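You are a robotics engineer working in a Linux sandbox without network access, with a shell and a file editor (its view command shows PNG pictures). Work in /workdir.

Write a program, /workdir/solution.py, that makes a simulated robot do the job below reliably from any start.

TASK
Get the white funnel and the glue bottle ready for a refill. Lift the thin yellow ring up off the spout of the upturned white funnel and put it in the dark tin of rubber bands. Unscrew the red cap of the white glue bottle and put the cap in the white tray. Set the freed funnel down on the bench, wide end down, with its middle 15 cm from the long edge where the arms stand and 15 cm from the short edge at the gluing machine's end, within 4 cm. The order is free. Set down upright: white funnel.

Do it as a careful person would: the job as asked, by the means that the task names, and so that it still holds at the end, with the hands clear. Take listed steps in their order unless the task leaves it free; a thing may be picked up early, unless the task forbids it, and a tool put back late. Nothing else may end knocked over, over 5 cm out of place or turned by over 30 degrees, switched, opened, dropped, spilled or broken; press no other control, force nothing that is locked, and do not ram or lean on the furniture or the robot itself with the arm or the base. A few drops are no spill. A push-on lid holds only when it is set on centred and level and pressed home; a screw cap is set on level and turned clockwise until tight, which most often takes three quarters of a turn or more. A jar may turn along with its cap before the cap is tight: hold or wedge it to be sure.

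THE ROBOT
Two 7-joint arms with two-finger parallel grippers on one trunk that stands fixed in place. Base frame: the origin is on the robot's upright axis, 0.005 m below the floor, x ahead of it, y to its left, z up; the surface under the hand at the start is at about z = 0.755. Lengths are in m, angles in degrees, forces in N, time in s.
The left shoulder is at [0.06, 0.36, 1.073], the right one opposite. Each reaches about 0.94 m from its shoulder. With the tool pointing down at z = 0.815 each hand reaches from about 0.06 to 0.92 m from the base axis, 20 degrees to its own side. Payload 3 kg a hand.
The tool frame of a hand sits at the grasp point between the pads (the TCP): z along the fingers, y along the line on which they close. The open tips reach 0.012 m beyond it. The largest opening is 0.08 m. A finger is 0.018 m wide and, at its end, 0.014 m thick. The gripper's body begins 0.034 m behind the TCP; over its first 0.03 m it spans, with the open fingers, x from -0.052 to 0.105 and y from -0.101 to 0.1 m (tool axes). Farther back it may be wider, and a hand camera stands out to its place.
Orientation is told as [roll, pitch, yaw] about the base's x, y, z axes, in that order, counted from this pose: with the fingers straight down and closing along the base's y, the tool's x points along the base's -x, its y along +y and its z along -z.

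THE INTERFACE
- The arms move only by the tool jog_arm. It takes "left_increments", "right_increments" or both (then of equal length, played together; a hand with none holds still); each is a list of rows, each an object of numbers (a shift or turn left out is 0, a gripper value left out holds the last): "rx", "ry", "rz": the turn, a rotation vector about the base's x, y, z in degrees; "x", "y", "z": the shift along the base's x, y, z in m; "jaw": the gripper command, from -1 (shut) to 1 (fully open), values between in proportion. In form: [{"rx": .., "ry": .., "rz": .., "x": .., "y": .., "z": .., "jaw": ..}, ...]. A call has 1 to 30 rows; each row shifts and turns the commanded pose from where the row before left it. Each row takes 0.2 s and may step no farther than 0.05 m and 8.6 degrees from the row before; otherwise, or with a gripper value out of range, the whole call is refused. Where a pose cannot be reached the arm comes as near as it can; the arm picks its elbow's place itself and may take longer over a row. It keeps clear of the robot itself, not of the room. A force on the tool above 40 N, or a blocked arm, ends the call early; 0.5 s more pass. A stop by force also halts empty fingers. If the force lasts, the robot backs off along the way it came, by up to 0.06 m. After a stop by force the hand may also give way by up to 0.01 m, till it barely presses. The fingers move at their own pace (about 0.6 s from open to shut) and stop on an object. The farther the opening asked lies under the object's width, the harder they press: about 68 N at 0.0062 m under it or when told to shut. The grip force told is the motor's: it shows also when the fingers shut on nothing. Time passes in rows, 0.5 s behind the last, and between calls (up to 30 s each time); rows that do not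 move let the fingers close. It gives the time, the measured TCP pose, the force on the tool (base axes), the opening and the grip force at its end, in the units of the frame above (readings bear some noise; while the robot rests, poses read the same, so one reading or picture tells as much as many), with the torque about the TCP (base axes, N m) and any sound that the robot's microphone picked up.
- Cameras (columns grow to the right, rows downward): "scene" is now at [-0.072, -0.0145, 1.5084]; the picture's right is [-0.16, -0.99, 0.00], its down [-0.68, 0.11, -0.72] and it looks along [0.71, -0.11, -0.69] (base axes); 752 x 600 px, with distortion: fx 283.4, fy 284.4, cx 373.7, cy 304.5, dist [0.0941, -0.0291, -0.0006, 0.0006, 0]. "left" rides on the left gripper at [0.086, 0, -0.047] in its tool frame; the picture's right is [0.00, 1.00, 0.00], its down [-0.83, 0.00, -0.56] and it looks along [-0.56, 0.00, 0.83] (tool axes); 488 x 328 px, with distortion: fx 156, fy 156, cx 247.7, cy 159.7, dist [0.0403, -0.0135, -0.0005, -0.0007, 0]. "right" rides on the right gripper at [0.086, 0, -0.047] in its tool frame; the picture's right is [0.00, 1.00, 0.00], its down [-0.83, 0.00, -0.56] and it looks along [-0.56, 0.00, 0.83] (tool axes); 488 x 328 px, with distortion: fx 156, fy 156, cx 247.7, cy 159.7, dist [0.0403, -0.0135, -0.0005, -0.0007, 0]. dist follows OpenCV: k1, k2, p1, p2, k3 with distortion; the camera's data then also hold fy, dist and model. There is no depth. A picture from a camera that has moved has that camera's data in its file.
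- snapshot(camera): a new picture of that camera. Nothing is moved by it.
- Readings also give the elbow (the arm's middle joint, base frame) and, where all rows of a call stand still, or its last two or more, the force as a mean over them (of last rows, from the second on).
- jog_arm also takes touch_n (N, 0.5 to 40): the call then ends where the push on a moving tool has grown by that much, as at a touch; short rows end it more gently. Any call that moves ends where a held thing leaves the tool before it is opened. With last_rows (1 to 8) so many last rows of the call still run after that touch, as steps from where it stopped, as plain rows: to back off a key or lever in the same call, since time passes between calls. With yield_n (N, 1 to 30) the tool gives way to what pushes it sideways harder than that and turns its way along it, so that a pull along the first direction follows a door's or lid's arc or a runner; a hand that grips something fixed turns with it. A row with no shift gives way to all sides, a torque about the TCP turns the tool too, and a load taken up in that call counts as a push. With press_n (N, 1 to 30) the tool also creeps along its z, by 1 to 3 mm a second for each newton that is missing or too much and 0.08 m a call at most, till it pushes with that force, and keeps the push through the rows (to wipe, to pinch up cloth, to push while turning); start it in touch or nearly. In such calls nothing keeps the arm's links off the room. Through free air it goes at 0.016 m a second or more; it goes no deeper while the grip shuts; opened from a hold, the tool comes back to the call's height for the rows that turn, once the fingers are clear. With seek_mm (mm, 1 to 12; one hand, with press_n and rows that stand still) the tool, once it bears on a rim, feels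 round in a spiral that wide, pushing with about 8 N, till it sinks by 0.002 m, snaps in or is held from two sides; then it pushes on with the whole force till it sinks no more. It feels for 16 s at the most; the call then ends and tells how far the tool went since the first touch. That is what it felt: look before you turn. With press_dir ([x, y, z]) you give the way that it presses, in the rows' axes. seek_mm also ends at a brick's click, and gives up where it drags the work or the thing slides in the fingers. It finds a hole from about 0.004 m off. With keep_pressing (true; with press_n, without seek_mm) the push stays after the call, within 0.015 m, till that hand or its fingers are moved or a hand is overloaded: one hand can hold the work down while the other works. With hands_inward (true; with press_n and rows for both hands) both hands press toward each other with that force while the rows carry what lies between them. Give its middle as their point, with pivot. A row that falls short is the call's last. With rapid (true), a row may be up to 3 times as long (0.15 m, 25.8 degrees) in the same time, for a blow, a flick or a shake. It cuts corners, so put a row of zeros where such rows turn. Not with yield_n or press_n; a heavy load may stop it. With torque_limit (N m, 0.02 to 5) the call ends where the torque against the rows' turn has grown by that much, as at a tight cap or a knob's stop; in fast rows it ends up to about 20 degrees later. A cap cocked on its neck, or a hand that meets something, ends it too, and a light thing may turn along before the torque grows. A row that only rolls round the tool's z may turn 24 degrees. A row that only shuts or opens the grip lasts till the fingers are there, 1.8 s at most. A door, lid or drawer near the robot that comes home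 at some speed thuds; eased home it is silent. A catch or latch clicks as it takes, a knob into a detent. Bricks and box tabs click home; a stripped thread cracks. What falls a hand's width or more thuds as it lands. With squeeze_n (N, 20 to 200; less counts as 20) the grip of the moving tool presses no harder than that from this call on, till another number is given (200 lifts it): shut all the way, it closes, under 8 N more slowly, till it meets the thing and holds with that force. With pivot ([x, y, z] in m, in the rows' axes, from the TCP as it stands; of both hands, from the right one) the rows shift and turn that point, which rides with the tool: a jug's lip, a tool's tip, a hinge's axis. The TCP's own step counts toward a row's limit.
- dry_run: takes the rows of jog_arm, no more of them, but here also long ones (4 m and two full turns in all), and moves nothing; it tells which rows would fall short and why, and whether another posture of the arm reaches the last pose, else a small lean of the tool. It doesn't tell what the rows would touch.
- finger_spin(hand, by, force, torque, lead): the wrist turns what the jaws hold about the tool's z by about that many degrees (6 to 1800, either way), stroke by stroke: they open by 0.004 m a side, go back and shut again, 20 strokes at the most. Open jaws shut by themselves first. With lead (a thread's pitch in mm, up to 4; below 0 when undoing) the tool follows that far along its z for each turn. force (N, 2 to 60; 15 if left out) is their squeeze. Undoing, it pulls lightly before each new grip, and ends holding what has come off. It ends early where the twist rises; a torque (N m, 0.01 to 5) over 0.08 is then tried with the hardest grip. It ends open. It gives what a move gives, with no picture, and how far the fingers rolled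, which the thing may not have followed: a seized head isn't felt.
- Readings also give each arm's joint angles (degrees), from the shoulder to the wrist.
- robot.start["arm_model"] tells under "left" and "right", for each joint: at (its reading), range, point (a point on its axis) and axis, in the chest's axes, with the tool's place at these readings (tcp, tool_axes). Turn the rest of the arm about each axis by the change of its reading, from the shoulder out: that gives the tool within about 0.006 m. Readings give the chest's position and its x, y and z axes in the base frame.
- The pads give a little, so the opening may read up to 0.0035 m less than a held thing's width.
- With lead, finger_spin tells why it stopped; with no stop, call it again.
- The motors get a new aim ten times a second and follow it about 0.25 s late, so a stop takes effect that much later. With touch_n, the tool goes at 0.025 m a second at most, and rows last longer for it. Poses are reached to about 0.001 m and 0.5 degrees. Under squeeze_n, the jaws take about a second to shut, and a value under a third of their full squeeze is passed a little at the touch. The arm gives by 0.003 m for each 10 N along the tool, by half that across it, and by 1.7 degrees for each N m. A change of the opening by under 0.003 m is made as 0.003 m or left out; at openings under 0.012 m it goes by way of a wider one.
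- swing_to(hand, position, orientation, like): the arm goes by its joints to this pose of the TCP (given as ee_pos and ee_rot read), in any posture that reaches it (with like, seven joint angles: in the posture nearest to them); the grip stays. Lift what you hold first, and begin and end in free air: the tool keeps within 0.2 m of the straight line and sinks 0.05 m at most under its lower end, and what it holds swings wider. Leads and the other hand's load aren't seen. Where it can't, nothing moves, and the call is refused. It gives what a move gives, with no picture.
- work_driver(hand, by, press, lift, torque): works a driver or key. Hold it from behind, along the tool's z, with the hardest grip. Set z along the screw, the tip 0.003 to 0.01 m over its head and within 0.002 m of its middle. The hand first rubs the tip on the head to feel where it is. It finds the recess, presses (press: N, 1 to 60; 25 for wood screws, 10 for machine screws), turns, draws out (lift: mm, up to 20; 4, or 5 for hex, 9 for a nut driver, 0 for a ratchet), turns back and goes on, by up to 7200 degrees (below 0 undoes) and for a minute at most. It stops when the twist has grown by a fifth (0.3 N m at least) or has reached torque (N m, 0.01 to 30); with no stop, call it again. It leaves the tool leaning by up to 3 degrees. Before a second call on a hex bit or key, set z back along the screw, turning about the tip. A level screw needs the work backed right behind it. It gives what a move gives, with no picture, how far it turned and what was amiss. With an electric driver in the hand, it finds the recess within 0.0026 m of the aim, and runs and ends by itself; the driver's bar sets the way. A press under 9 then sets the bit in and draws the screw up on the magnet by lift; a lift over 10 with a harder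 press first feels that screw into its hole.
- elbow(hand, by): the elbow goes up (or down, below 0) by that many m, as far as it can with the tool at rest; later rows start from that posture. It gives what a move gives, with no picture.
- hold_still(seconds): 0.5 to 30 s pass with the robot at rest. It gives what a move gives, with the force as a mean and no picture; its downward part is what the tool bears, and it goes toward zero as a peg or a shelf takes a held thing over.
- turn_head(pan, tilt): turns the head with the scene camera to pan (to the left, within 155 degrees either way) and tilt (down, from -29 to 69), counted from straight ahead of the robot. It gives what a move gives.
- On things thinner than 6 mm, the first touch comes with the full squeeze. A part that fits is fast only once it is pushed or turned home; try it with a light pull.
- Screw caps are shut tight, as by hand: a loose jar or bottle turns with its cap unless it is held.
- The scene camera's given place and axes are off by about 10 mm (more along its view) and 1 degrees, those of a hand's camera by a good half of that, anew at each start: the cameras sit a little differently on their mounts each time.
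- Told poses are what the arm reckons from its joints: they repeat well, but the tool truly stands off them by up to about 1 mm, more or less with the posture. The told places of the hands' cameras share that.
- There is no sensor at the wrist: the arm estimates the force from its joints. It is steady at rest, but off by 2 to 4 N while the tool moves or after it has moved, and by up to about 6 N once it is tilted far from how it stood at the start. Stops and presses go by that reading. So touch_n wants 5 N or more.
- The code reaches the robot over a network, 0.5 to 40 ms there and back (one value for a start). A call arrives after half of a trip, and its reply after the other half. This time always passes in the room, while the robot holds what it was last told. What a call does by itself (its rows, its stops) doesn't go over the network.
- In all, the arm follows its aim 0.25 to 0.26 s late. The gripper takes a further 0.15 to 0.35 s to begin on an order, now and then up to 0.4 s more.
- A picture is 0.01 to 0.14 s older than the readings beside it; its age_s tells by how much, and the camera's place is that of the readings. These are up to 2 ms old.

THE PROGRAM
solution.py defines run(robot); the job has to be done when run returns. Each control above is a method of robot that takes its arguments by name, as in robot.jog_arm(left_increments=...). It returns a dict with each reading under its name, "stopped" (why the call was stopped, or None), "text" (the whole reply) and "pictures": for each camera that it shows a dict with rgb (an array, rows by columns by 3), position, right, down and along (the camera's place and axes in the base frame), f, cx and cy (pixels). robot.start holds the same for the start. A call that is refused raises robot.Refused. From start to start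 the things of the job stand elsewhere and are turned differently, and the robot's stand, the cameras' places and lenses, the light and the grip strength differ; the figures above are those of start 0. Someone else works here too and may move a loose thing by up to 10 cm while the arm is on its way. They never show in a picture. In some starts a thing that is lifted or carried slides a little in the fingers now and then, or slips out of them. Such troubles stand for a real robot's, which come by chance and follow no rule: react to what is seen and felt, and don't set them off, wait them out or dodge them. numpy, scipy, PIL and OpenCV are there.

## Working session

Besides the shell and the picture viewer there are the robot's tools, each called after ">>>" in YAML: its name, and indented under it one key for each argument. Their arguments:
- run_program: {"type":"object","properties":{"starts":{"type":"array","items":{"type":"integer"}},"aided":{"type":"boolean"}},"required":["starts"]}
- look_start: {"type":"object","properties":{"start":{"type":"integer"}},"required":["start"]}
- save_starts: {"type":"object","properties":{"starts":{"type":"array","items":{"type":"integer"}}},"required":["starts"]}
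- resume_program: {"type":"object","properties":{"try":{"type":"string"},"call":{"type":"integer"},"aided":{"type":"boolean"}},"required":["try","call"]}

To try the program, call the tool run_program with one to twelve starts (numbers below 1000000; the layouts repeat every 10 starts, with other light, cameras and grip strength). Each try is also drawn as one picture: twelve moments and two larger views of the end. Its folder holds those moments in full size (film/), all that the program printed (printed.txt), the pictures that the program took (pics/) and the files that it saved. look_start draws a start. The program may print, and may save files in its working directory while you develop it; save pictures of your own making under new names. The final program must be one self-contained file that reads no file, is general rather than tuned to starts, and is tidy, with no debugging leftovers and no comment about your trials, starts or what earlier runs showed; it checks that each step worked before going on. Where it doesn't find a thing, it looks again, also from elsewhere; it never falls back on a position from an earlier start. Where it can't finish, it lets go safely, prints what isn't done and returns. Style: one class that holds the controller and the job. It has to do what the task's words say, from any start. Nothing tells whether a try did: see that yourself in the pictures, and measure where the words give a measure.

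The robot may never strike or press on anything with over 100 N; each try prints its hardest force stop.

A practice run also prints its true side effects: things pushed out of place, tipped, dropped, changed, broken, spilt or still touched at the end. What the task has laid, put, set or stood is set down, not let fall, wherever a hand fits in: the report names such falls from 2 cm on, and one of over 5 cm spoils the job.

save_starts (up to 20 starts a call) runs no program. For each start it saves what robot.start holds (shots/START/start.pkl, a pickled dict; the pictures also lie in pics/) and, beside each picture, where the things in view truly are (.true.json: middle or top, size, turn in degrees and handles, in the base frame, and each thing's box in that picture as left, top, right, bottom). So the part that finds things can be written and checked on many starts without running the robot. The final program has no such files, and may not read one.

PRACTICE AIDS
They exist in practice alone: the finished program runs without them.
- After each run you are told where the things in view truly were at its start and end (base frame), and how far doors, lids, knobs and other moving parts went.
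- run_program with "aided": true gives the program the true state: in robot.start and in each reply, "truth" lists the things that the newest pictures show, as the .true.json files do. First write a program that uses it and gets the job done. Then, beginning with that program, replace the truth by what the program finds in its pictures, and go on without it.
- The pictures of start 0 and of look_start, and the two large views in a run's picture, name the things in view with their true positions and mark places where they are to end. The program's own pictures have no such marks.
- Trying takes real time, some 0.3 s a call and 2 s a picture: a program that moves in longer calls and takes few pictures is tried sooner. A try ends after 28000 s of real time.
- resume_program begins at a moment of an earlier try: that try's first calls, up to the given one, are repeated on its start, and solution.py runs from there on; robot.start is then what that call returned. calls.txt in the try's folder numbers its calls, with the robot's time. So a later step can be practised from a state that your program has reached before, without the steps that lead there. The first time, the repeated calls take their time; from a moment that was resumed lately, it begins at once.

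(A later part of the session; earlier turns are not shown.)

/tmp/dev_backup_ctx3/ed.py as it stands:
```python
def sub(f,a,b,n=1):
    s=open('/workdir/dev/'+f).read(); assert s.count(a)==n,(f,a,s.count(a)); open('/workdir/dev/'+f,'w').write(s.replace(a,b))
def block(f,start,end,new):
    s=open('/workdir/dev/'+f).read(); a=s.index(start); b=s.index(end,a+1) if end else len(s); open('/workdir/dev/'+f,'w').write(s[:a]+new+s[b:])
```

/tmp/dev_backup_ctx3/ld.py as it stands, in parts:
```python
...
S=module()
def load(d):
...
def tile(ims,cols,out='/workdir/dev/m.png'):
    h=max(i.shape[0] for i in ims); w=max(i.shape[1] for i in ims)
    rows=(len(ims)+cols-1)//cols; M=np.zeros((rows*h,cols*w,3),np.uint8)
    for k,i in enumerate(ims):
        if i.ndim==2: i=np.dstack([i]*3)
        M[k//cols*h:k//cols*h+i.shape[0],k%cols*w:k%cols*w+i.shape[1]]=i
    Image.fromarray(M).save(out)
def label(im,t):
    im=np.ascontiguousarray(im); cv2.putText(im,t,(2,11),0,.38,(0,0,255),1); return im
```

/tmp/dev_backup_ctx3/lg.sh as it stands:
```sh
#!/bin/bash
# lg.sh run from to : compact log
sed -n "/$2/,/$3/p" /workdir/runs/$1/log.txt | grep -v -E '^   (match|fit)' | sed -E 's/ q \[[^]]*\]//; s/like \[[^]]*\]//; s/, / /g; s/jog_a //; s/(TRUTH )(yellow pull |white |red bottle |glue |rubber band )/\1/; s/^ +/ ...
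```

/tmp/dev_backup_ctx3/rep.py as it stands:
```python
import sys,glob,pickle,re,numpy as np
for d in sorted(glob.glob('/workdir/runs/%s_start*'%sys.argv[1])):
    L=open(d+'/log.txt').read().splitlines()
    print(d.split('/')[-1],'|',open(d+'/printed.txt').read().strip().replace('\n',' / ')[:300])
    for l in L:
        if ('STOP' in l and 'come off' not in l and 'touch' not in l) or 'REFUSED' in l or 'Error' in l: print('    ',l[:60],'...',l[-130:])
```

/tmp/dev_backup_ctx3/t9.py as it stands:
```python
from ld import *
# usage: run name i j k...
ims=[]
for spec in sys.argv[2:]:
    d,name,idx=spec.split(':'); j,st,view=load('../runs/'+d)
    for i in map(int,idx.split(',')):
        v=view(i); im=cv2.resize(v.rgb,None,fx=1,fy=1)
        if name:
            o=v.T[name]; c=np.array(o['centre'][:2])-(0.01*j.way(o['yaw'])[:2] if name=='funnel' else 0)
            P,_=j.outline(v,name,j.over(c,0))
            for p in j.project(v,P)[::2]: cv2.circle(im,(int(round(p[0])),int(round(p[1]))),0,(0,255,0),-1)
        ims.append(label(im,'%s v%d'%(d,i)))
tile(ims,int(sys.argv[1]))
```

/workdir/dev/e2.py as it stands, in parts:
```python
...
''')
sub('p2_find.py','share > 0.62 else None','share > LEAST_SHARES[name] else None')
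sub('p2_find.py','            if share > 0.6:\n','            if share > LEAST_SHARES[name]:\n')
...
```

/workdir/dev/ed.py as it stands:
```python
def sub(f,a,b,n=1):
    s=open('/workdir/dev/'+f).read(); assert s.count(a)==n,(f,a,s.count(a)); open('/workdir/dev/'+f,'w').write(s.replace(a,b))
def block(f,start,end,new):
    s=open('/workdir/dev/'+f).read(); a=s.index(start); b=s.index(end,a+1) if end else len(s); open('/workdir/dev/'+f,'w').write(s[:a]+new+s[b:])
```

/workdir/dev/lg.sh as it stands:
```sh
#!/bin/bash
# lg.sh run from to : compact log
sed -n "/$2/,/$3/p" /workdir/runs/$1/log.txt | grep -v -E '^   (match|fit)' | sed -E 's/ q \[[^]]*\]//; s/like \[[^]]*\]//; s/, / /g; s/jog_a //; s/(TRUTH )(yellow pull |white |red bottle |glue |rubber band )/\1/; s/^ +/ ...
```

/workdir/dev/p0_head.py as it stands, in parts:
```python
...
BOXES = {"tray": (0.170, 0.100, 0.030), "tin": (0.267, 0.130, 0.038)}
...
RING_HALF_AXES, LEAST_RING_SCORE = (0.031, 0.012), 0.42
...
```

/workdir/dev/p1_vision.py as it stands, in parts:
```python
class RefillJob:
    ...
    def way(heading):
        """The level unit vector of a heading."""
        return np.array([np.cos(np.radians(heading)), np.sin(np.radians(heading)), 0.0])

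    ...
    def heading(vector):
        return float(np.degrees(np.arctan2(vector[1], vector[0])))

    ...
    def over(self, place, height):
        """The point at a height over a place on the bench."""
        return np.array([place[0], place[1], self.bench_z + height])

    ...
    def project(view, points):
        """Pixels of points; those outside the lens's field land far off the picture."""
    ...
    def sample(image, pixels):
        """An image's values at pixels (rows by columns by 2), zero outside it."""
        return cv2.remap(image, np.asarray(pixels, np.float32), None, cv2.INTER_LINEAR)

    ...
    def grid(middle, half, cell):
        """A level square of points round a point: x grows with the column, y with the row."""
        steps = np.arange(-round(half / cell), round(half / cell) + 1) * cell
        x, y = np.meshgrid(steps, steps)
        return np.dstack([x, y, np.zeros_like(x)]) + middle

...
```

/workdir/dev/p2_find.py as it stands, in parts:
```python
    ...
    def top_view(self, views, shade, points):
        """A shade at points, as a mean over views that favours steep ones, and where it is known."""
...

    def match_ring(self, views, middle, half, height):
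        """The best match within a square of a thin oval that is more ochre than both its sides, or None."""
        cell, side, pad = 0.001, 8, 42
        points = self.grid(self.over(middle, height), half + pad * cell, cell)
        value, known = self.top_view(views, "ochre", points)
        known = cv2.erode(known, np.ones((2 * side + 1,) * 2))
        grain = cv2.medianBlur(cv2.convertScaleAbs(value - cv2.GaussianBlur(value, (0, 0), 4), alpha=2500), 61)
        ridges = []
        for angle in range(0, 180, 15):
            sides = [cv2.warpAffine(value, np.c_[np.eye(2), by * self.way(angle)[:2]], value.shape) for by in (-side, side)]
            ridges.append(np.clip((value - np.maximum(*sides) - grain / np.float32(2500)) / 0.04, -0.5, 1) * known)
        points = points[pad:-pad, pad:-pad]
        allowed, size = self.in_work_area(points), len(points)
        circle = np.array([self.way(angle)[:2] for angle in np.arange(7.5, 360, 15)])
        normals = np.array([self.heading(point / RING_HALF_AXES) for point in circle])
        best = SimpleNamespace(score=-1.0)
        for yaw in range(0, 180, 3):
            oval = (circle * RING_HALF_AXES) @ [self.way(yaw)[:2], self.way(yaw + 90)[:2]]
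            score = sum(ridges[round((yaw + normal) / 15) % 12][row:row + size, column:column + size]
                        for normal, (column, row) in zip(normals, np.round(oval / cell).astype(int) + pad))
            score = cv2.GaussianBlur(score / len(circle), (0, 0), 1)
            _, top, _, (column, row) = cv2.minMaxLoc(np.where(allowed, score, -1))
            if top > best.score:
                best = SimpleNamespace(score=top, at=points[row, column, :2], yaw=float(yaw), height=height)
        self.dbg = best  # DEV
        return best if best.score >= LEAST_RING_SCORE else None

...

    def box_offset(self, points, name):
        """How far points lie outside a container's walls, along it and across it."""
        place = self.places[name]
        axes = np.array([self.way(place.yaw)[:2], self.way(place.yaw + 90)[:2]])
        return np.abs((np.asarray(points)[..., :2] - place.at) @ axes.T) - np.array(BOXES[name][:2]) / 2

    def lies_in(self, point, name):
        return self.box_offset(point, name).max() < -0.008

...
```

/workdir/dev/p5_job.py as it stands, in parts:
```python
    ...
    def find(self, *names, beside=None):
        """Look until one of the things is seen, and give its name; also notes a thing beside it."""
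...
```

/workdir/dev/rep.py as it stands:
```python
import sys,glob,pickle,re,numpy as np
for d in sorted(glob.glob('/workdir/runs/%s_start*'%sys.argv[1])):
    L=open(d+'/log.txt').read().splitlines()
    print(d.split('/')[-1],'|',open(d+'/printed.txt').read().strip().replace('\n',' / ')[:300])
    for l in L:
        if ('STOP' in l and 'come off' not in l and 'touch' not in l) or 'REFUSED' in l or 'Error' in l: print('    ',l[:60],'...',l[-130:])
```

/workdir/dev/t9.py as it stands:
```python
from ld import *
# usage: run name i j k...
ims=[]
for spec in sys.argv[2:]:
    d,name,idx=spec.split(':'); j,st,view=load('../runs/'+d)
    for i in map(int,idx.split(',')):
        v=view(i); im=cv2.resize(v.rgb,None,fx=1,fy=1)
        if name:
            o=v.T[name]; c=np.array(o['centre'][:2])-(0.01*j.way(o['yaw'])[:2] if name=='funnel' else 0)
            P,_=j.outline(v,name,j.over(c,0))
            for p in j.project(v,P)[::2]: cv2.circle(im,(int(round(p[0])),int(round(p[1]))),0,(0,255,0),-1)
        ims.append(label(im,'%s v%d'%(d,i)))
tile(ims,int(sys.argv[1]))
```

```bash
cd /workdir/dev && for s in 12 17 23; do echo == $s; ./lg.sh 025_start$s "pick \['ring" 'let_go' 105 | sed -n '7,28p'; done; python3 rep.py 025 | grep '^  '; grep -h -E "CLING|free" ../runs/025_*/log.txt
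```

```text
== 12
#38 48s l [0.4142 0.1463 0.8373] F [-0.8 0.6 0.3] g 0.0572 0.1   
#41 52s l [0.4143 0.1464 0.8373] F [-0.8 0.7 0.5] g 0.0277 26.4   
TRUTH ring [0.418 0.15 0.844] 126.0 0
#43 54s l [0.4142 0.1465 0.8551] F [0.7 -2.2 -1.4] g 0.0277 25.8   
TRUTH ring [0.418 0.149 0.902] 126.0 0
#46 57s l [0.4137 0.1462 0.9127] F [2.0 -0.2 -2.1] g 0.0277 26.3   
> deliver ['tin']
> plan_delivery 0.1s {'price': 0.09 'end': [0.76 0.24 0.8] 'total': 0.98}
TRUTH ring [0.505 0.173 0.902] 122.0 0
#47 58s l [0.5007 0.1695 0.913] F [0.6 -0.6 -2.0] g 0.0277 26.1   
TRUTH ring [0.626 0.204 0.817] 117.0 0
#48 61s l [0.6214 0.2015 0.8278] F [0.1 0.3 0.2] g 0.0277 26.4   
TRUTH ring [0.742 0.227 0.786] 109.0 17
#49 63s l [0.7567 0.2384 0.8263] F [1.1 -0.9 -1.6] g 0.0101 0.1   STOP stopped in row 8 (left hand): the 
#56 70s l [0.7567 0.2383 0.8265] F [0.5 -1.0 -1.0] g 0.04 0.0   
SETBACK in deliver the ring is not in the left hand
> let_go []
== 17
#38 50s l [0.3975 -0.0348 0.8638] F [1.1 1.2 -0.5] g 0.056 0.1   
#39 54s l [0.3983 -0.0353 0.8245] F [0.6 0.7 -2.4] g 0.056 0.0   
#42 57s l [0.3982 -0.0351 0.8247] F [0.4 1.8 -1.6] g 0.0277 26.3   
TRUTH ring [0.398 -0.031 0.832] 4.0 0
#44 60s l [0.398 -0.0346 0.8427] F [0.6 1.2 -1.6] g 0.0277 25.7   
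TRUTH ring [0.397 -0.031 0.889] 4.0 0
#47 62s l [0.3976 -0.0351 0.9001] F [0.7 1.7 -2.3] g 0.0277 26.0   
> deliver ['tin']
> plan_delivery 0.1s {'price': 0.4 'end': [0.74 0.23 0.79] 'total': 1.3}
TRUTH ring [0.484 0.036 0.889] -14.0 1
#48 64s l [0.4835 0.0321 0.9002] F [0.5 -0.4 -1.8] g 0.0277 25.4   
TRUTH ring [0.606 0.128 0.803] -39.0 1
#49 66s l [0.6036 0.1254 0.8136] F [0.1 2.1 -1.5] g 0.0277 25.8   
TRUTH ring [0.745 0.233 0.759] 47.0 95
#50 69s l [0.7398 0.2331 0.8143] F [3.3 1.0 -2.6] g 0.016 0.0   STOP stopped in row 9 (left hand): the he
#57 77s l [0.7399 0.233 0.8144] F [2.3 0.4 -2.0] g 0.04 0.0   
SETBACK in deliver the ring is not in the left hand
> let_go []
== 23
#38 48s l [0.525 0.0471 0.8308] F [0.3 1.2 0.0] g 0.056 0.0   
#41 52s l [0.525 0.0471 0.8309] F [0.4 1.1 -0.1] g 0.0276 26.7   
TRUTH ring [0.523 0.05 0.838] 28.0 1
#43 54s l [0.5247 0.0471 0.8486] F [0.1 1.4 -0.4] g 0.0276 26.5   
TRUTH ring [0.523 0.05 0.896] 28.0 1
#46 57s l [0.5252 0.0469 0.9065] F [0.2 2.5 0.0] g 0.0276 25.6   
> deliver ['tin']
> plan_delivery 0.1s {'price': 0.57 'end': [0.8 0.12 0.79] 'total': 1.46}
TRUTH ring [0.602 0.233 0.759] 135.0 20
#47 58s l [0.5867 0.0638 0.9059] F [-0.1 0.3 0.8] g 0.0198 0.1   STOP stopped in row 4 (left hand): the h
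TRUTH ring [0.598 0.234 0.75] 137.0 0
#54 66s l [0.5865 0.064 0.906] F [-0.2 0.3 1.4] g 0.0401 0.0   
SETBACK in deliver the ring is not in the left hand
> let_go []
> pick ['ring' 0.004 'tin']
> plan_grip 0.1s {'hand': 'left' 'price': 0.24 'total': 0.74}
#67 84s swing l [0.597 0.2344 0.9864] F [-0.7 -0.3 0.2] g 0.0401 0.0   
#68 85s l [0.5971 0.2342 0.9864] F [-0.7 -0.4 0.1] g 0.046 0.0   
#71 88s l [0.598 0.2341 0.8345] F [-1.1 0.2 1.2] g 0.046 0.2   
#74 90s l [0.5987 0.2334 0.7993] F [-0.9 1.1 0.4] g 0.046 0.1   
#75 94s l [0.5986 0.234 0.7594] F [-1.2 0.3 1.2] g 0.046 0.1   STOP stopped in row 16 (left hand): the fo
#76 95s l [0.5986 0.234 0.7594] F [-1.1 0.5 1.2] g 0.046 0.1   STOP stopped in row 2 (left hand): the for
      #49 63s jog_a l [0.7567, 0.2384, 0.8263] F [1.1, -0.9, -1.6 ... , 101, -95, 19, -59]   STOP stopped in row 8 (left hand): the held thing left the tool; the commanded pose is now the measured one
      #80 99s jog_a l [0.4914, 0.2321, 0.8569] F [0.9, -0.2, 0.2] ... -1, 25, -13]   STOP stopped in row 6 (left hand): the force on the tool changed by as much as was asked; the commanded pose now li
      #81 100s jog_a l [0.4918, 0.2319, 0.8567] F [0.9, -0.4, 0.6 ... -1, 25, -13]   STOP stopped in row 2 (left hand): the force on the tool changed by as much as was asked; the commanded pose now li
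      #128 187s jog_a r [0.5096, 0.0326, 0.7912] F [1.0, -0.4, 0. ... 6, 106, -9, 48, 22]   STOP stopped in row 7 (right hand): the held thing left the tool; the commanded pose is now the measured one
      #154 224s jog_a r [0.5185, 0.0417, 0.7652] F [-0.4, -1.3, 1 ... , -9, 30, 2]   STOP stopped in row 16 (right hand): the force on the tool changed by as much as was asked; the commanded pose now 
      #155 225s jog_a r [0.5187, 0.0414, 0.7652] F [-0.4, -1.3, 1 ... , -9, 30, 2]   STOP stopped in row 1 (right hand): the force on the tool changed by as much as was asked; the commanded pose now l
      #180 256s jog_a r [0.5341, -0.1253, 0.7702] F [0.9, -1.2, 1 ...  11, 21, 61]   STOP stopped in row 16 (right hand): the force on the tool changed by as much as was asked; the commanded pose now 
      #181 257s jog_a r [0.5342, -0.1253, 0.7702] F [0.9, -1.0, 1 ...  11, 21, 61]   STOP stopped in row 2 (right hand): the force on the tool changed by as much as was asked; the commanded pose now l
      #50 69s jog_a l [0.7398, 0.2331, 0.8143] F [3.3, 1.0, -2.6] ... , 103, -98, 17, -53]   STOP stopped in row 9 (left hand): the held thing left the tool; the commanded pose is now the measured one
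      #297 395s jog_a l [0.4735, 0.2182, 0.8435] F [1.1, 2.5, 0.3 ... -1, 22, -40]   STOP stopped in row 6 (left hand): the force on the tool changed by as much as was asked; the commanded pose now li
      #298 396s jog_a l [0.4737, 0.2181, 0.8434] F [1.2, 2.2, 0.2 ... -1, 22, -40]   STOP stopped in row 2 (left hand): the force on the tool changed by as much as was asked; the commanded pose now li
      #358 491s jog_a l [0.6665, -0.0055, 0.7571] F [0.8, 1.6, 0. ... , 2, 42, 30]   STOP stopped in row 15 (left hand): the force on the tool passed its limit at 40 N (the readings are from after the
      #359 492s jog_a l [0.6666, -0.0065, 0.7572] F [1.1, 1.6, -0 ... , 2, 42, 30]   STOP stopped in row 3 (left hand): the force on the tool changed by as much as was asked; the commanded pose now li
      #52 68s jog_a l [0.8642, 0.1316, 0.7918] F [-1.0, -0.6, 1.2 ... 71, 30, -85]   STOP stopped in row 10 (left hand): the force on the tool changed by as much as was asked; the commanded pose now l
      #53 69s jog_a l [0.8644, 0.1312, 0.7903] F [-0.8, -0.1, 1.8 ... 71, 30, -85]   STOP stopped in row 3 (left hand): the force on the tool changed by as much as was asked; the commanded pose now li
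      #80 102s jog_a l [0.5718, 0.1952, 0.8446] F [0.8, 1.0, -0.4 ... -3, 30, -10]   STOP stopped in row 6 (left hand): the force on the tool changed by as much as was asked; the commanded pose now li
      #81 103s jog_a l [0.5719, 0.1952, 0.8446] F [1.1, 1.1, 0.1] ... -3, 30, -10]   STOP stopped in row 2 (left hand): the force on the tool changed by as much as was asked; the commanded pose now li
      #130 190s jog_a l [0.7628, 0.0021, 0.7598] F [-0.3, 1.1, -0 ... , 9, 61, 47]   STOP stopped in row 16 (left hand): the force on the tool changed by as much as was asked; the commanded pose now l
      #131 191s jog_a l [0.7629, 0.0017, 0.7598] F [-0.9, 1.0, -1 ... , 9, 61, 47]   STOP stopped in row 3 (left hand): the force on the tool changed by as much as was asked; the commanded pose now li
      #52 68s jog_a r [0.8256, -0.0433, 0.7963] F [1.1, 1.4, 0.5] ... -79, 9, -99]   STOP stopped in row 12 (right hand): the force on the tool changed by as much as was asked; the commanded pose now 
      #53 70s jog_a r [0.8256, -0.0437, 0.7958] F [0.9, 0.4, -0.4 ... -79, 9, -99]   STOP stopped in row 4 (right hand): the force on the tool changed by as much as was asked; the commanded pose now l
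      #80 104s jog_a r [0.5545, 0.0821, 0.8511] F [3.0, -1.1, 2.0 ...  -7, 44, 16]   STOP stopped in row 7 (right hand): the force on the tool changed by as much as was asked; the commanded pose now l
      #81 105s jog_a r [0.5546, 0.0822, 0.8511] F [1.4, -1.7, 0.8 ...  -7, 44, 16]   STOP stopped in row 2 (right hand): the force on the tool changed by as much as was asked; the commanded pose now l
      #119 154s finge l [0.4054, -0.223, 0.9179] F [2.1, -9.1, -0 ... 52, -30]  -1.0 STOP the force on the tool passed its limit at 40 N (the readings are from after the stop); the commanded pose is n
      #131 199s jog_a l [0.6994, -0.1477, 0.7697] F [1.1, 0.6, -0 ... 7, 48, -165]   STOP stopped in row 16 (left hand): the force on the tool changed by as much as was asked; the commanded pose now l
      #132 200s jog_a l [0.6998, -0.1477, 0.7697] F [1.2, 0.7, 0. ... 7, 48, -165]   STOP stopped in row 3 (left hand): the force on the tool changed by as much as was asked; the commanded pose now li
      #47 58s jog_a l [0.5867, 0.0638, 0.9059] F [-0.1, 0.3, 0.8] ... 8, 84, -33, 92, -32]   STOP stopped in row 4 (left hand): the held thing left the tool; the commanded pose is now the measured one
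      #75 94s jog_a l [0.5986, 0.234, 0.7594] F [-1.2, 0.3, 1.2]  ... 2, 24, -103]   STOP stopped in row 16 (left hand): the force on the tool changed by as much as was asked; the commanded pose now l
      #76 95s jog_a l [0.5986, 0.234, 0.7594] F [-1.1, 0.5, 1.2]  ... 2, 24, -103]   STOP stopped in row 2 (left hand): the force on the tool changed by as much as was asked; the commanded pose now li
      #86 109s jog_a l [0.7789, 0.2035, 0.7941] F [0.0, 0.7, 1.2] ... 4, 52, -138]   STOP stopped in row 11 (left hand): the force on the tool changed by as much as was asked; the commanded pose now l
      #87 110s jog_a l [0.778, 0.2034, 0.7934] F [0.0, 0.4, 2.4]  ... 4, 52, -138]   STOP stopped in row 3 (left hand): the force on the tool changed by as much as was asked; the commanded pose now li
      #294 387s jog_a l [0.5121, 0.1895, 0.8503] F [-0.7, 0.2, -0 ...  -2, 27, -8]   STOP stopped in row 6 (left hand): the force on the tool changed by as much as was asked; the commanded pose now li
      #295 388s jog_a l [0.5117, 0.1894, 0.8501] F [-0.5, -0.1, - ...  -2, 27, -8]   STOP stopped in row 3 (left hand): the force on the tool changed by as much as was asked; the commanded pose now li
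      #319 415s jog_a l [0.5117, 0.1896, 0.8494] F [-1.3, 0.0, 0. ...  -3, 27, -7]   STOP stopped in row 6 (left hand): the force on the tool changed by as much as was asked; the commanded pose now li
      #320 416s jog_a l [0.5118, 0.1896, 0.8494] F [-0.8, 0.0, 0. ...  -3, 27, -7]   STOP stopped in row 2 (left hand): the force on the tool changed by as much as was asked; the commanded pose now li
      #369 503s jog_a l [0.7054, -0.0365, 0.7629] F [-0.7, 0.7, 1 ... , 2, 51, 44]   STOP stopped in row 16 (left hand): the force on the tool changed by as much as was asked; the commanded pose now l
      #370 504s jog_a l [0.7054, -0.0365, 0.7629] F [-0.4, 0.6, 0 ... , 2, 51, 44]   STOP stopped in row 3 (left hand): the force on the tool changed by as much as was asked; the commanded pose now li
      #53 73s jog_a l [0.8176, 0.1111, 0.7905] F [0.4, 0.2, -0.6] ... 78, 26, -76]   STOP stopped in row 12 (left hand): the force on the tool changed by as much as was asked; the commanded pose now l
      #54 74s jog_a l [0.8173, 0.1109, 0.7901] F [-0.5, 0.2, -0.6 ... 78, 26, -76]   STOP stopped in row 3 (left hand): the force on the tool changed by as much as was asked; the commanded pose now li
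      #81 107s jog_a l [0.5304, 0.1901, 0.8457] F [-0.2, -0.1, -0 ...  -3, 27, -7]   STOP stopped in row 7 (left hand): the force on the tool changed by as much as was asked; the commanded pose now li
      #82 108s jog_a l [0.5304, 0.1901, 0.8456] F [0.0, 0.1, -0.5 ...  -3, 27, -7]   STOP stopped in row 2 (left hand): the force on the tool changed by as much as was asked; the commanded pose now li
      #132 200s jog_a r [0.7212, -0.0803, 0.763] F [-1.0, 0.6, 0. ...  11, 61, 33]   STOP stopped in row 17 (right hand): the force on the tool changed by as much as was asked; the commanded pose now 
      #133 201s jog_a r [0.7202, -0.0803, 0.7631] F [-1.0, 0.4, 1 ...  11, 61, 33]   STOP stopped in row 2 (right hand): the force on the tool changed by as much as was asked; the commanded pose now l
   free (0.0614, 0, array([235.97356 ,  85.813515], dtype=float32))
   free (0.0608, 1, array([245.87526 ,  80.795494], dtype=float32))
   free (0.0624, 2, array([254.25937 ,  44.531216], dtype=float32))
   CLING (0.0649, -23, array([226.82274, 104.07896], dtype=float32))
   free (0.0631, 1, array([227.51187, 103.05537], dtype=float32))
   free (0.0614, -3, array([235.97688,  87.22551], dtype=float32))
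   free (0.0628, 0, array([265.24338 ,  93.669525], dtype=float32))
```

```bash
cd /workdir/dev && python3 - <<'EOF'
import re
s=open('rep.py').read()
s=s.replace("and 'touch' not in l)","and 'as much as' not in l)").replace("l[:60],'...',l[-130:]","l[:50],'...',l[l.find('STOP'):][:90] if 'STOP' in l else l[-100:]")
open('rep.py','w').write(s)
s=open('lg.sh').read()
s=s.replace("s/^ +//'","s/^ +//; s/STOP stopped in row [0-9]+ \\([a-z]+ hand\\): the force on the tool changed.*/TOUCH/; s/STOP stopped in row [0-9]+ \\([a-z]+ hand\\): the (.{25}).*/STOP \\1/; s/ +$//; s/0\\././g'")
open('lg.sh','w').write(s)
EOF
cat > t16.py <<'EOF'
from ld import *
ims=[]
for d,idx in (('025_start17',None),('025_start23',None),('025_start12',None),('025_start20',None)):
    j,st,view=load('../runs/'+d); k=0
    for i,r in enumerate(st['views']):
        c=np.array(r['T']['ring']['centre'])
        if i>9 and j.lies_in(c,'tin') and c[2]-j.bench_z<.04 and k<(4 if d[-2:] in('17','23') else 2):
            v=view(i); k+=1
            ims.append(label(j.sample(v.rgb,j.project(v,j.grid(j.over(j.places['tin'].at,.032),0.15,0.001))),'%s v%d'%(d[-2:],i)))
tile(ims,4)
EOF
python3 t16.py; ./lg.sh 025_start12 "deliver \['tray" 'let_go' 90 | head -30;  grep -E "match.* (tray|tin) " ../runs/025_start12/log.txt | tail -22 | cut -c4-90
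```

```text
> deliver ['tray']
> plan_delivery .6s None
> plan_delivery .7s {'price': 1.53 'end': [.51 .03 .77] 'total': 2.79}
TRUTH cap [.533 -.055 .965] -5.0 9
#126 183s r [.5338 -.0537 .9698] F [.7 -.4 1.0] g .0347 26.7
TRUTH cap [.507 .032 .806] -84.0 12
#127 185s r [.5089 .0329 .8114] F [.4 .6 .2] g .0346 26.7
TRUTH cap [.521 .043 .761] -7.0 0
#128 187s r [.5096 .0326 .7912] F [1.0 -.4 .1] g .0307 .0   STOP held thing left the tool;
#132 191s r [.5097 .0327 .7914] F [1.0 -.2 .2] g .04 .0
SETBACK in deliver the cap is not in the right hand
> let_go []
> deliver ['tray']
> plan_delivery .1s {'price': .0 'end': [.53 -.13 .77] 'total': .65}
TRUTH cap [.524 .002 .836] -7.0 1
#160 232s r [.5226 -.0002 .8412] F [1.0 -.1 .1] g .0349 26.8
TRUTH cap [.53 -.057 .803] -7.0 0
#161 233s r [.5279 -.0591 .8085] F [1.3 -.3 1.7] g .0349 26.3
TRUTH cap [.536 -.123 .805] -7.0 0
#162 235s r [.5337 -.1248 .81] F [.2 -.4 2.7] g .0349 26.4
> plan_delivery 2.6s {'price': .84 'end': [.62 -.13 .77] 'total': 1.55}
TRUTH cap [.558 -.127 .804] -93.0 0
#165 240s r [.5554 -.1276 .8095] F [.8 .8 1.2] g .0349 26.3
TRUTH cap [.588 -.128 .804] -124.0 0
#166 241s r [.5856 -.1279 .8095] F [.0 -.4 .7] g .0349 26.1
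TRUTH cap [.622 -.132 .804] -16.0 0
#167 243s r [.62 -.1304 .8097] F [.2 -.9 1.5] g .0349 26.6
> plan_delivery .0s {'price': .0 'end': [.55 -.14 .77] 'total': .65}
TRUTH cap [.605 -.135 .804] -16.0 0
#170 245s r [.6029 -.1329 .8093] F [1.7 -.4 .2] g .0349 26.1
match v9 tray 0.87 h 0.026 ok [0.531, -0.123] 162.0 err [-1.0, 3.0]
match v9 tin 0.92 h 0.030 ok [0.777, 0.201] 111.0 err [4.0, 0.0]
match v10 tin 0.30 h 0.030 NO [0.702, 0.261] 33.0 err [-71.0, 60.0]
match v15 tin 0.93 h 0.030 ok [0.774, 0.198] 111.0 err [1.0, -3.0]
match v31 tray 0.90 h 0.026 ok [0.534, -0.126] 162.0 err [2.0, 0.0]
match v34 tray 0.53 h 0.026 ok [0.627, -0.165] 102.0 err [95.0, -39.0]
match v35 tray 0.59 h 0.026 ok [0.552, -0.138] 126.0 err [20.0, -12.0]
match v36 tray 0.61 h 0.026 ok [0.534, -0.126] 165.0 err [2.0, 0.0]
match v37 tray 0.56 h 0.026 ok [0.516, -0.12] 165.0 err [-16.0, 6.0]
match v38 tray 0.88 h 0.026 ok [0.534, -0.126] 162.0 err [1.0, -1.0]
match v39 tin 0.93 h 0.030 ok [0.777, 0.198] 111.0 err [4.0, -3.0]
```

View /workdir/dev/m.png

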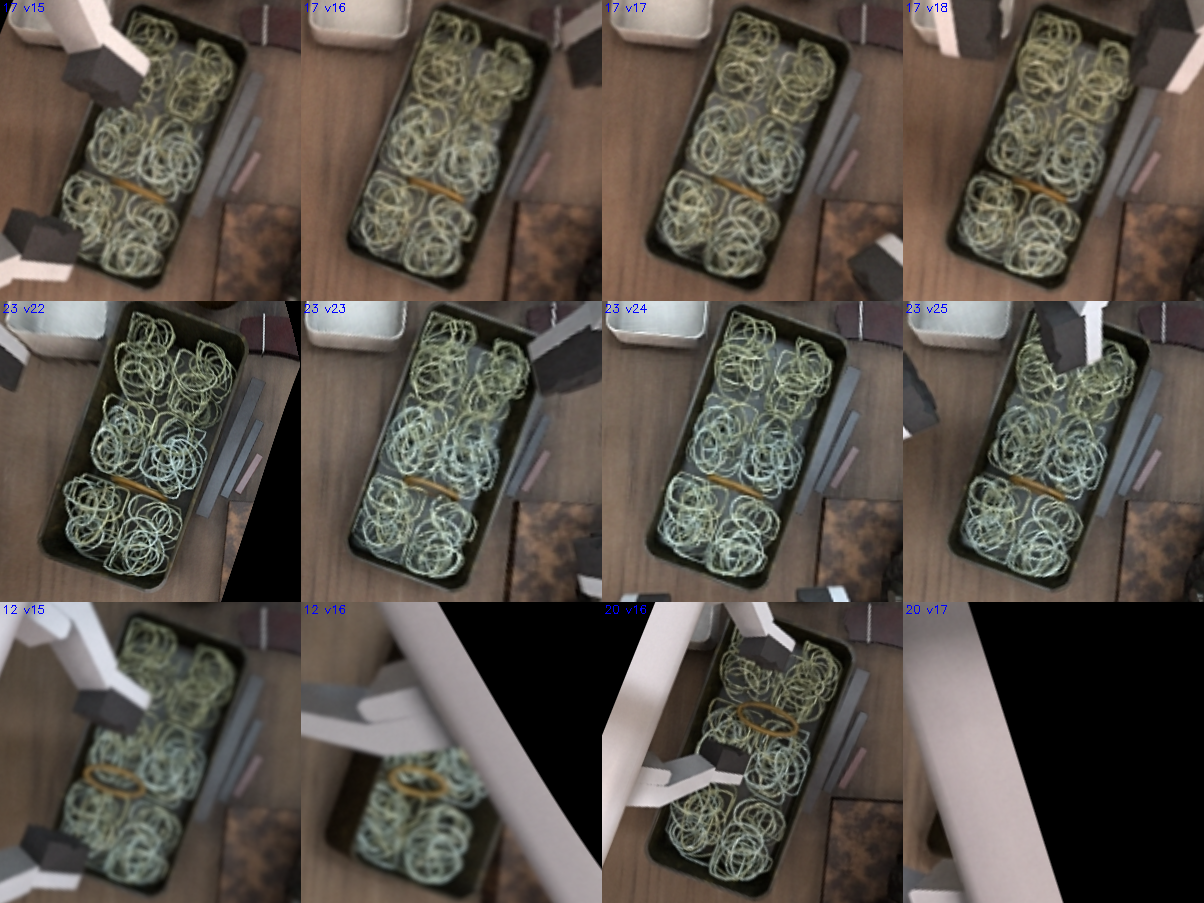

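```bash
cd /workdir/dev && ./lg.sh 010_start25 "deliver \['goal" 'let_go' 90 | head -14; for s in 17 20 21 23 25; do grep -E -A40 "^> deliver \['t" ../runs/025_start$s/log.txt | grep -E "match.* (tray|tin) " | awk -v s=$s '!seen[$3]++{print s,$0}' | cut -c1-95; done; ./lg.sh 025_start21 "> unscrew" '> deliver' 130 | tail -12; ./lg.sh 025_start17 "deliver \['tray" 'let_go' 90 | tail -12; python3 t9.py 2 025_start12::34,35,36,37
```

```text
> deliver ['goal']
> plan_delivery .0s {'price': .0 'end': [.53 .19 .85] 'total': .0}
TRUTH funnel [.547 .08 .82] 108.0 0
#99 127s l [.5503 .071 .8611] F [-.3 -.6 -2.3] g .0161 26.3
TRUTH funnel [.527 .199 .821] 108.0 0
#100 128s l [.5304 .1896 .8617] F [.0 -.4 -1.7] g .0161 26.4
TRUTH funnel [.527 .199 .806] 108.0 0
#101 130s l [.5308 .19 .8469] F [.0 1.2 -.8] g .0161 26.3   TOUCH
#102 131s l [.5308 .19 .8469] F [.0 1.2 -.5] g .0511 .1
#103 133s l [.5301 .1903 .8864] F [1.0 -.3 -1.8] g .0511 .2
#104 134s l [.5307 .1899 .9435] F [-.1 .5 -1.9] g .0511 .1
> find ['funnel']
> find ['bottle']
#107 136s l [.5303 .1901 .9832] F [.0 .6 -1.7] g .0511 .0
17    match v15 tin 0.90 h 0.030 ok [0.753, 0.192] 111.0 err [0.0, 0.0]
17    match v107 tray 0.59 h 0.026 ok [0.663, -0.003] 78.0 err [-10.0, 5.0]
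20    match v15 tin 0.77 h 0.030 ok [0.852, 0.174] 111.0 err [2.0, 8.0]
20    match v30 tray 0.62 h 0.026 ok [0.765, -0.033] 105.0 err [-2.0, 0.0]
21    match v15 tin 0.81 h 0.030 ok [0.822, 0.0] 99.0 err [0.0, 6.0]
21    match v30 tray 0.76 h 0.026 ok [0.696, -0.183] 81.0 err [-3.0, 1.0]
23    match v15 tin 0.86 h 0.030 ok [0.795, 0.162] 111.0 err [3.0, 4.0]
23    match v105 tray 0.62 h 0.026 ok [0.705, -0.036] 99.0 err [-3.0, 4.0]
25    match v15 tin 0.81 h 0.030 ok [0.807, 0.153] 108.0 err [-1.0, 6.0]
25    match v30 tray 0.78 h 0.026 ok [0.717, -0.045] 90.0 err [0.0, 3.0]
#118 150s l [.4056 -.2226 .9177] F [.1 2.7 1.0] g .053 .1
#119 154s finge l [.4054 -.223 .9179] F [2.1 -9.1 -.3] g .0348 38.4  -1.0 STOP the force on the tool passed its limit at 40 N (the
TRUTH bottle [.406 -.225 .833] -7.0 0
TRUTH cap [.407 -.224 .92] -86.0 1
#120 178s finge l [.4066 -.2241 .9257] F [.0 .7 -2.8] g .0343 66.4  -34.0 STOP it has come off its thread and is still held
#121 179s l [.4066 -.2241 .9257] F [.0 .8 -2.8] g .0345 33.0
TRUTH cap [.406 -.224 .939] -86.0 1
#123 182s l [.4063 -.2239 .9441] F [.1 .8 -2.9] g .0345 33.3
TRUTH cap [.406 -.224 .963] -86.0 1
#124 183s l [.4062 -.2243 .9683] F [-.4 -1.1 -1.8] g .0345 33.0
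#125 185s l [.4066 -.2246 .9674] F [-.6 2.0 .2] g .0345 33.1
> deliver ['tray']
#349 481s l [.6668 -.0033 .7962] F [1.1 1.3 -.3] g .0344 28.1
#350 482s l [.6633 -.0033 .7949] F [2.7 1.6 .3] g .0344 28.4
> plan_delivery .1s {'price': .0 'end': [.67 -.01 .76] 'total': .67}
#353 484s l [.6661 -.0057 .7958] F [2.3 1.7 .5] g .0344 28.2
> plan_delivery .0s {'price': .0 'end': [.67 -.01 .76] 'total': .64}
TRUTH cap [.667 -.006 .753] 51.0 0
#358 491s l [.6665 -.0055 .7571] F [.8 1.6 .6] g .0344 27.5   STOP force on the tool passe
#359 492s l [.6666 -.0065 .7572] F [1.1 1.6 -.2] g .0344 28.4   TOUCH
#360 493s l [.6666 -.0065 .7571] F [1.2 1.9 -.5] g .0484 .0
#361 494s l [.6664 -.0063 .7968] F [2.2 2.5 -.6] g .0484 .1
#362 496s l [.6658 -.006 .9001] F [1.2 2.4 -.6] g .0484 .0
> let_go []
```

View /workdir/dev/m.png

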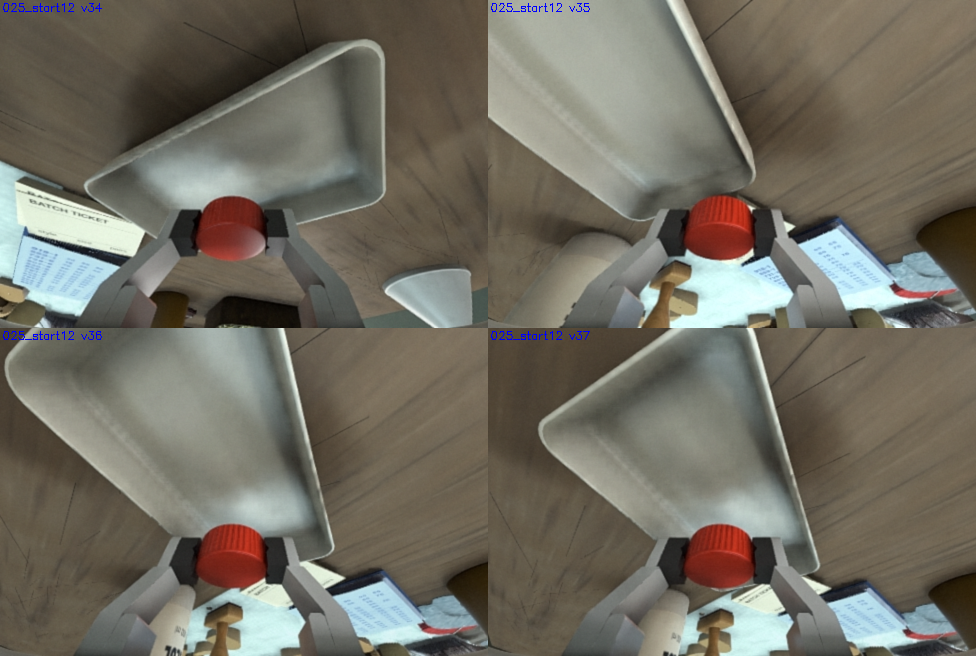

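```bash
cd /workdir/dev && cat > e4.py <<'EOF'
from ed import *
sub('p2_find.py','def match_ring(self, views, middle, half, height):','def match_ring(self, views, middle, half, height, tilt=0):')
sub('p2_find.py','''        normals = np.array([self.heading(point / RING_HALF_AXES) for point in circle])''','''        half_axes = np.multiply(RING_HALF_AXES, (1, np.cos(np.radians(tilt))))
        normals = np.array([self.heading(point / half_axes) for point in circle])''')
sub('p2_find.py','(circle * RING_HALF_AXES)','(circle * half_axes)')
sub('p2_find.py','''    def box_offset''','''    def is_below(self, view, name):
        """Whether a close view bears out a container's noted place: inside it differs from around it."""
        points = self.grid(self.over(self.places[name].at, BOXES[name][2]), 0.18, 0.003)
        value, known = self.top_view([view], "white edge" if name == "tray" else "green", points)
        outward = np.where(known > 0, self.box_offset(points, name).max(-1), 1.0)
        inside, around = value[outward < -0.008], value[(outward > 0.008) & (outward < 0.025)]
        self.dbg = (len(inside), len(around), len(inside) and len(around) and np.mean(inside > 1.25 * np.median(around) + 0.1))  # DEV
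        return min(len(inside), len(around)) > 100 and np.mean(inside > 1.25 * np.median(around) + 0.1) > 0.85

    def box_offset''')
EOF
python3 e4.py; cat > t17.py <<'EOF'
from ld import *
from multiprocessing import Pool
NS=SimpleNamespace
def one(d):
    cv2.setNumThreads(1); rng=np.random.default_rng(0)
    j,st,view=load(d); out=[]; low=[]; seen=set()
    if j.corner is None: return [],[]
    for i,r in enumerate(st['views']):
        if i<10: continue
        T=r['T']; c=np.array(T['ring']['centre']); key=tuple(np.round(np.r_[r['at'],c],2))
        if key in seen: continue
        seen.add(key)
        for n in S.BOXES: j.places[n]=NS(at=np.array(T[n]['centre'][:2])+rng.normal(0,.003,2),yaw=T[n]['yaw']+rng.normal(0,1.5))
        for n in S.BOXES:
            if j.lies_in(r['tool'][0],n) and r['tool'][0][2]-j.bench_z<.09:
                v=view(i); row=[]; at=j.places[n].at
                for s in [(0,0)]+[.03*j.way(j.places[n].yaw+a)[:2] for a in (0,90,180,270)]:
                    j.places[n].at=at+s; j.is_below(v,n); row.append(j.dbg[2]) ; row+=[j.dbg[0]] if len(row)==1 else []
                j.places[n].at=at; low.append((n,d[-2:],i,np.round(row,2)))
        p=j.over(j.places['tin'].at,.03); 
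        if np.linalg.norm(r['at']-p)>.55 or len(out)>11: continue
        v=view(i); intin=j.lies_in(c,'tin') and c[2]-j.bench_z<.042
        if j.sample(v.free,j.project(v,(c if intin else p)[None,None])).min()<.99 or np.linalg.norm(c-r['tool'][0])<.03: continue
        row=[]
        for t in(0,55,85):
            j.match_ring([v],j.places['tin'].at,.14,.036,t); row.append(j.dbg.score*(1 if j.lies_in(j.dbg.at,'tin') else -1))
        out.append((intin,T['ring']['tilt'],d[-11:],i,np.round(row,2)))
    return out,low
R=Pool(2).map(one,glob.glob('../runs/025_start*')+glob.glob('../runs/010_start*')+glob.glob('../runs/009_start*'))
O,L=(sum((r[k] for r in R),[]) for k in range(2)); np.set_printoptions(suppress=True)
for l in sorted(L,key=lambda l:l[0]): print(*l)
F=np.array([o[4] for o in O if not o[0]]); print('false',len(F),np.percentile(F,[0,10,90,100],axis=0).T)
F=np.array([o[4] for o in O if o[0] and not 25<o[1]<155]); print('flat',len(F),np.percentile(F,[0,10,50],axis=0).T)
F=np.array([o[4] for o in O if o[0] and 25<o[1]<155]); print('edge',len(F),np.percentile(F,[0,10,25,50,90],axis=0).T)
EOF
time python3 t17.py
```

```text
tin 21 15 [   0.9  2318.      0.82    0.92    0.8     0.69]
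tin 23 21 [   0.88 2608.      0.8     0.71    0.84    0.85]
tin 25 15 [   0.93 2220.      0.85    0.94    0.82    0.72]
tin 20 15 [   0.91 2207.      0.82    0.92    0.79    0.7 ]
tray 12 34 [   0.54 1134.      0.45    0.51    0.5     0.23]
tray 12 36 [   0.71 1171.      0.84    0.5     0.64    0.45]
tray 12 37 [   0.62 1091.      0.64    0.41    0.54    0.34]
tray 21 30 [   0.86 1262.      0.73    0.6     0.79    0.68]
tray 17 107 [   0.78 1184.      0.77    0.54    0.68    0.33]
tray 17 108 [   0.76 1114.      0.75    0.58    0.66    0.24]
tray 17 109 [   0.71 1064.      0.72    0.63    0.64    0.13]
tray 23 105 [   0.76 1154.      0.69    0.65    0.63    0.36]
tray 25 30 [   0.82 1213.      0.81    0.73    0.68    0.34]
tray 20 30 [   0.75 1204.      0.66    0.67    0.74    0.23]
false 135 [[-0.56  -0.27   0.276  0.36 ]
 [-0.34  -0.22   0.18   0.21 ]
 [-0.96  -0.712  0.63   0.92 ]]
flat 120 [[-0.23   0.2    0.665]
 [-0.58   0.06   0.23 ]
 [-0.98  -0.862  0.485]]
edge 32 [[-0.34    0.162   0.2075  0.26    0.348 ]
 [-0.27    0.161   0.19    0.22    0.314 ]
 [-0.98   -0.94    0.185   0.905   0.98  ]]
real	0m39.460s
user	1m9.237s
sys	0m1.849s
```

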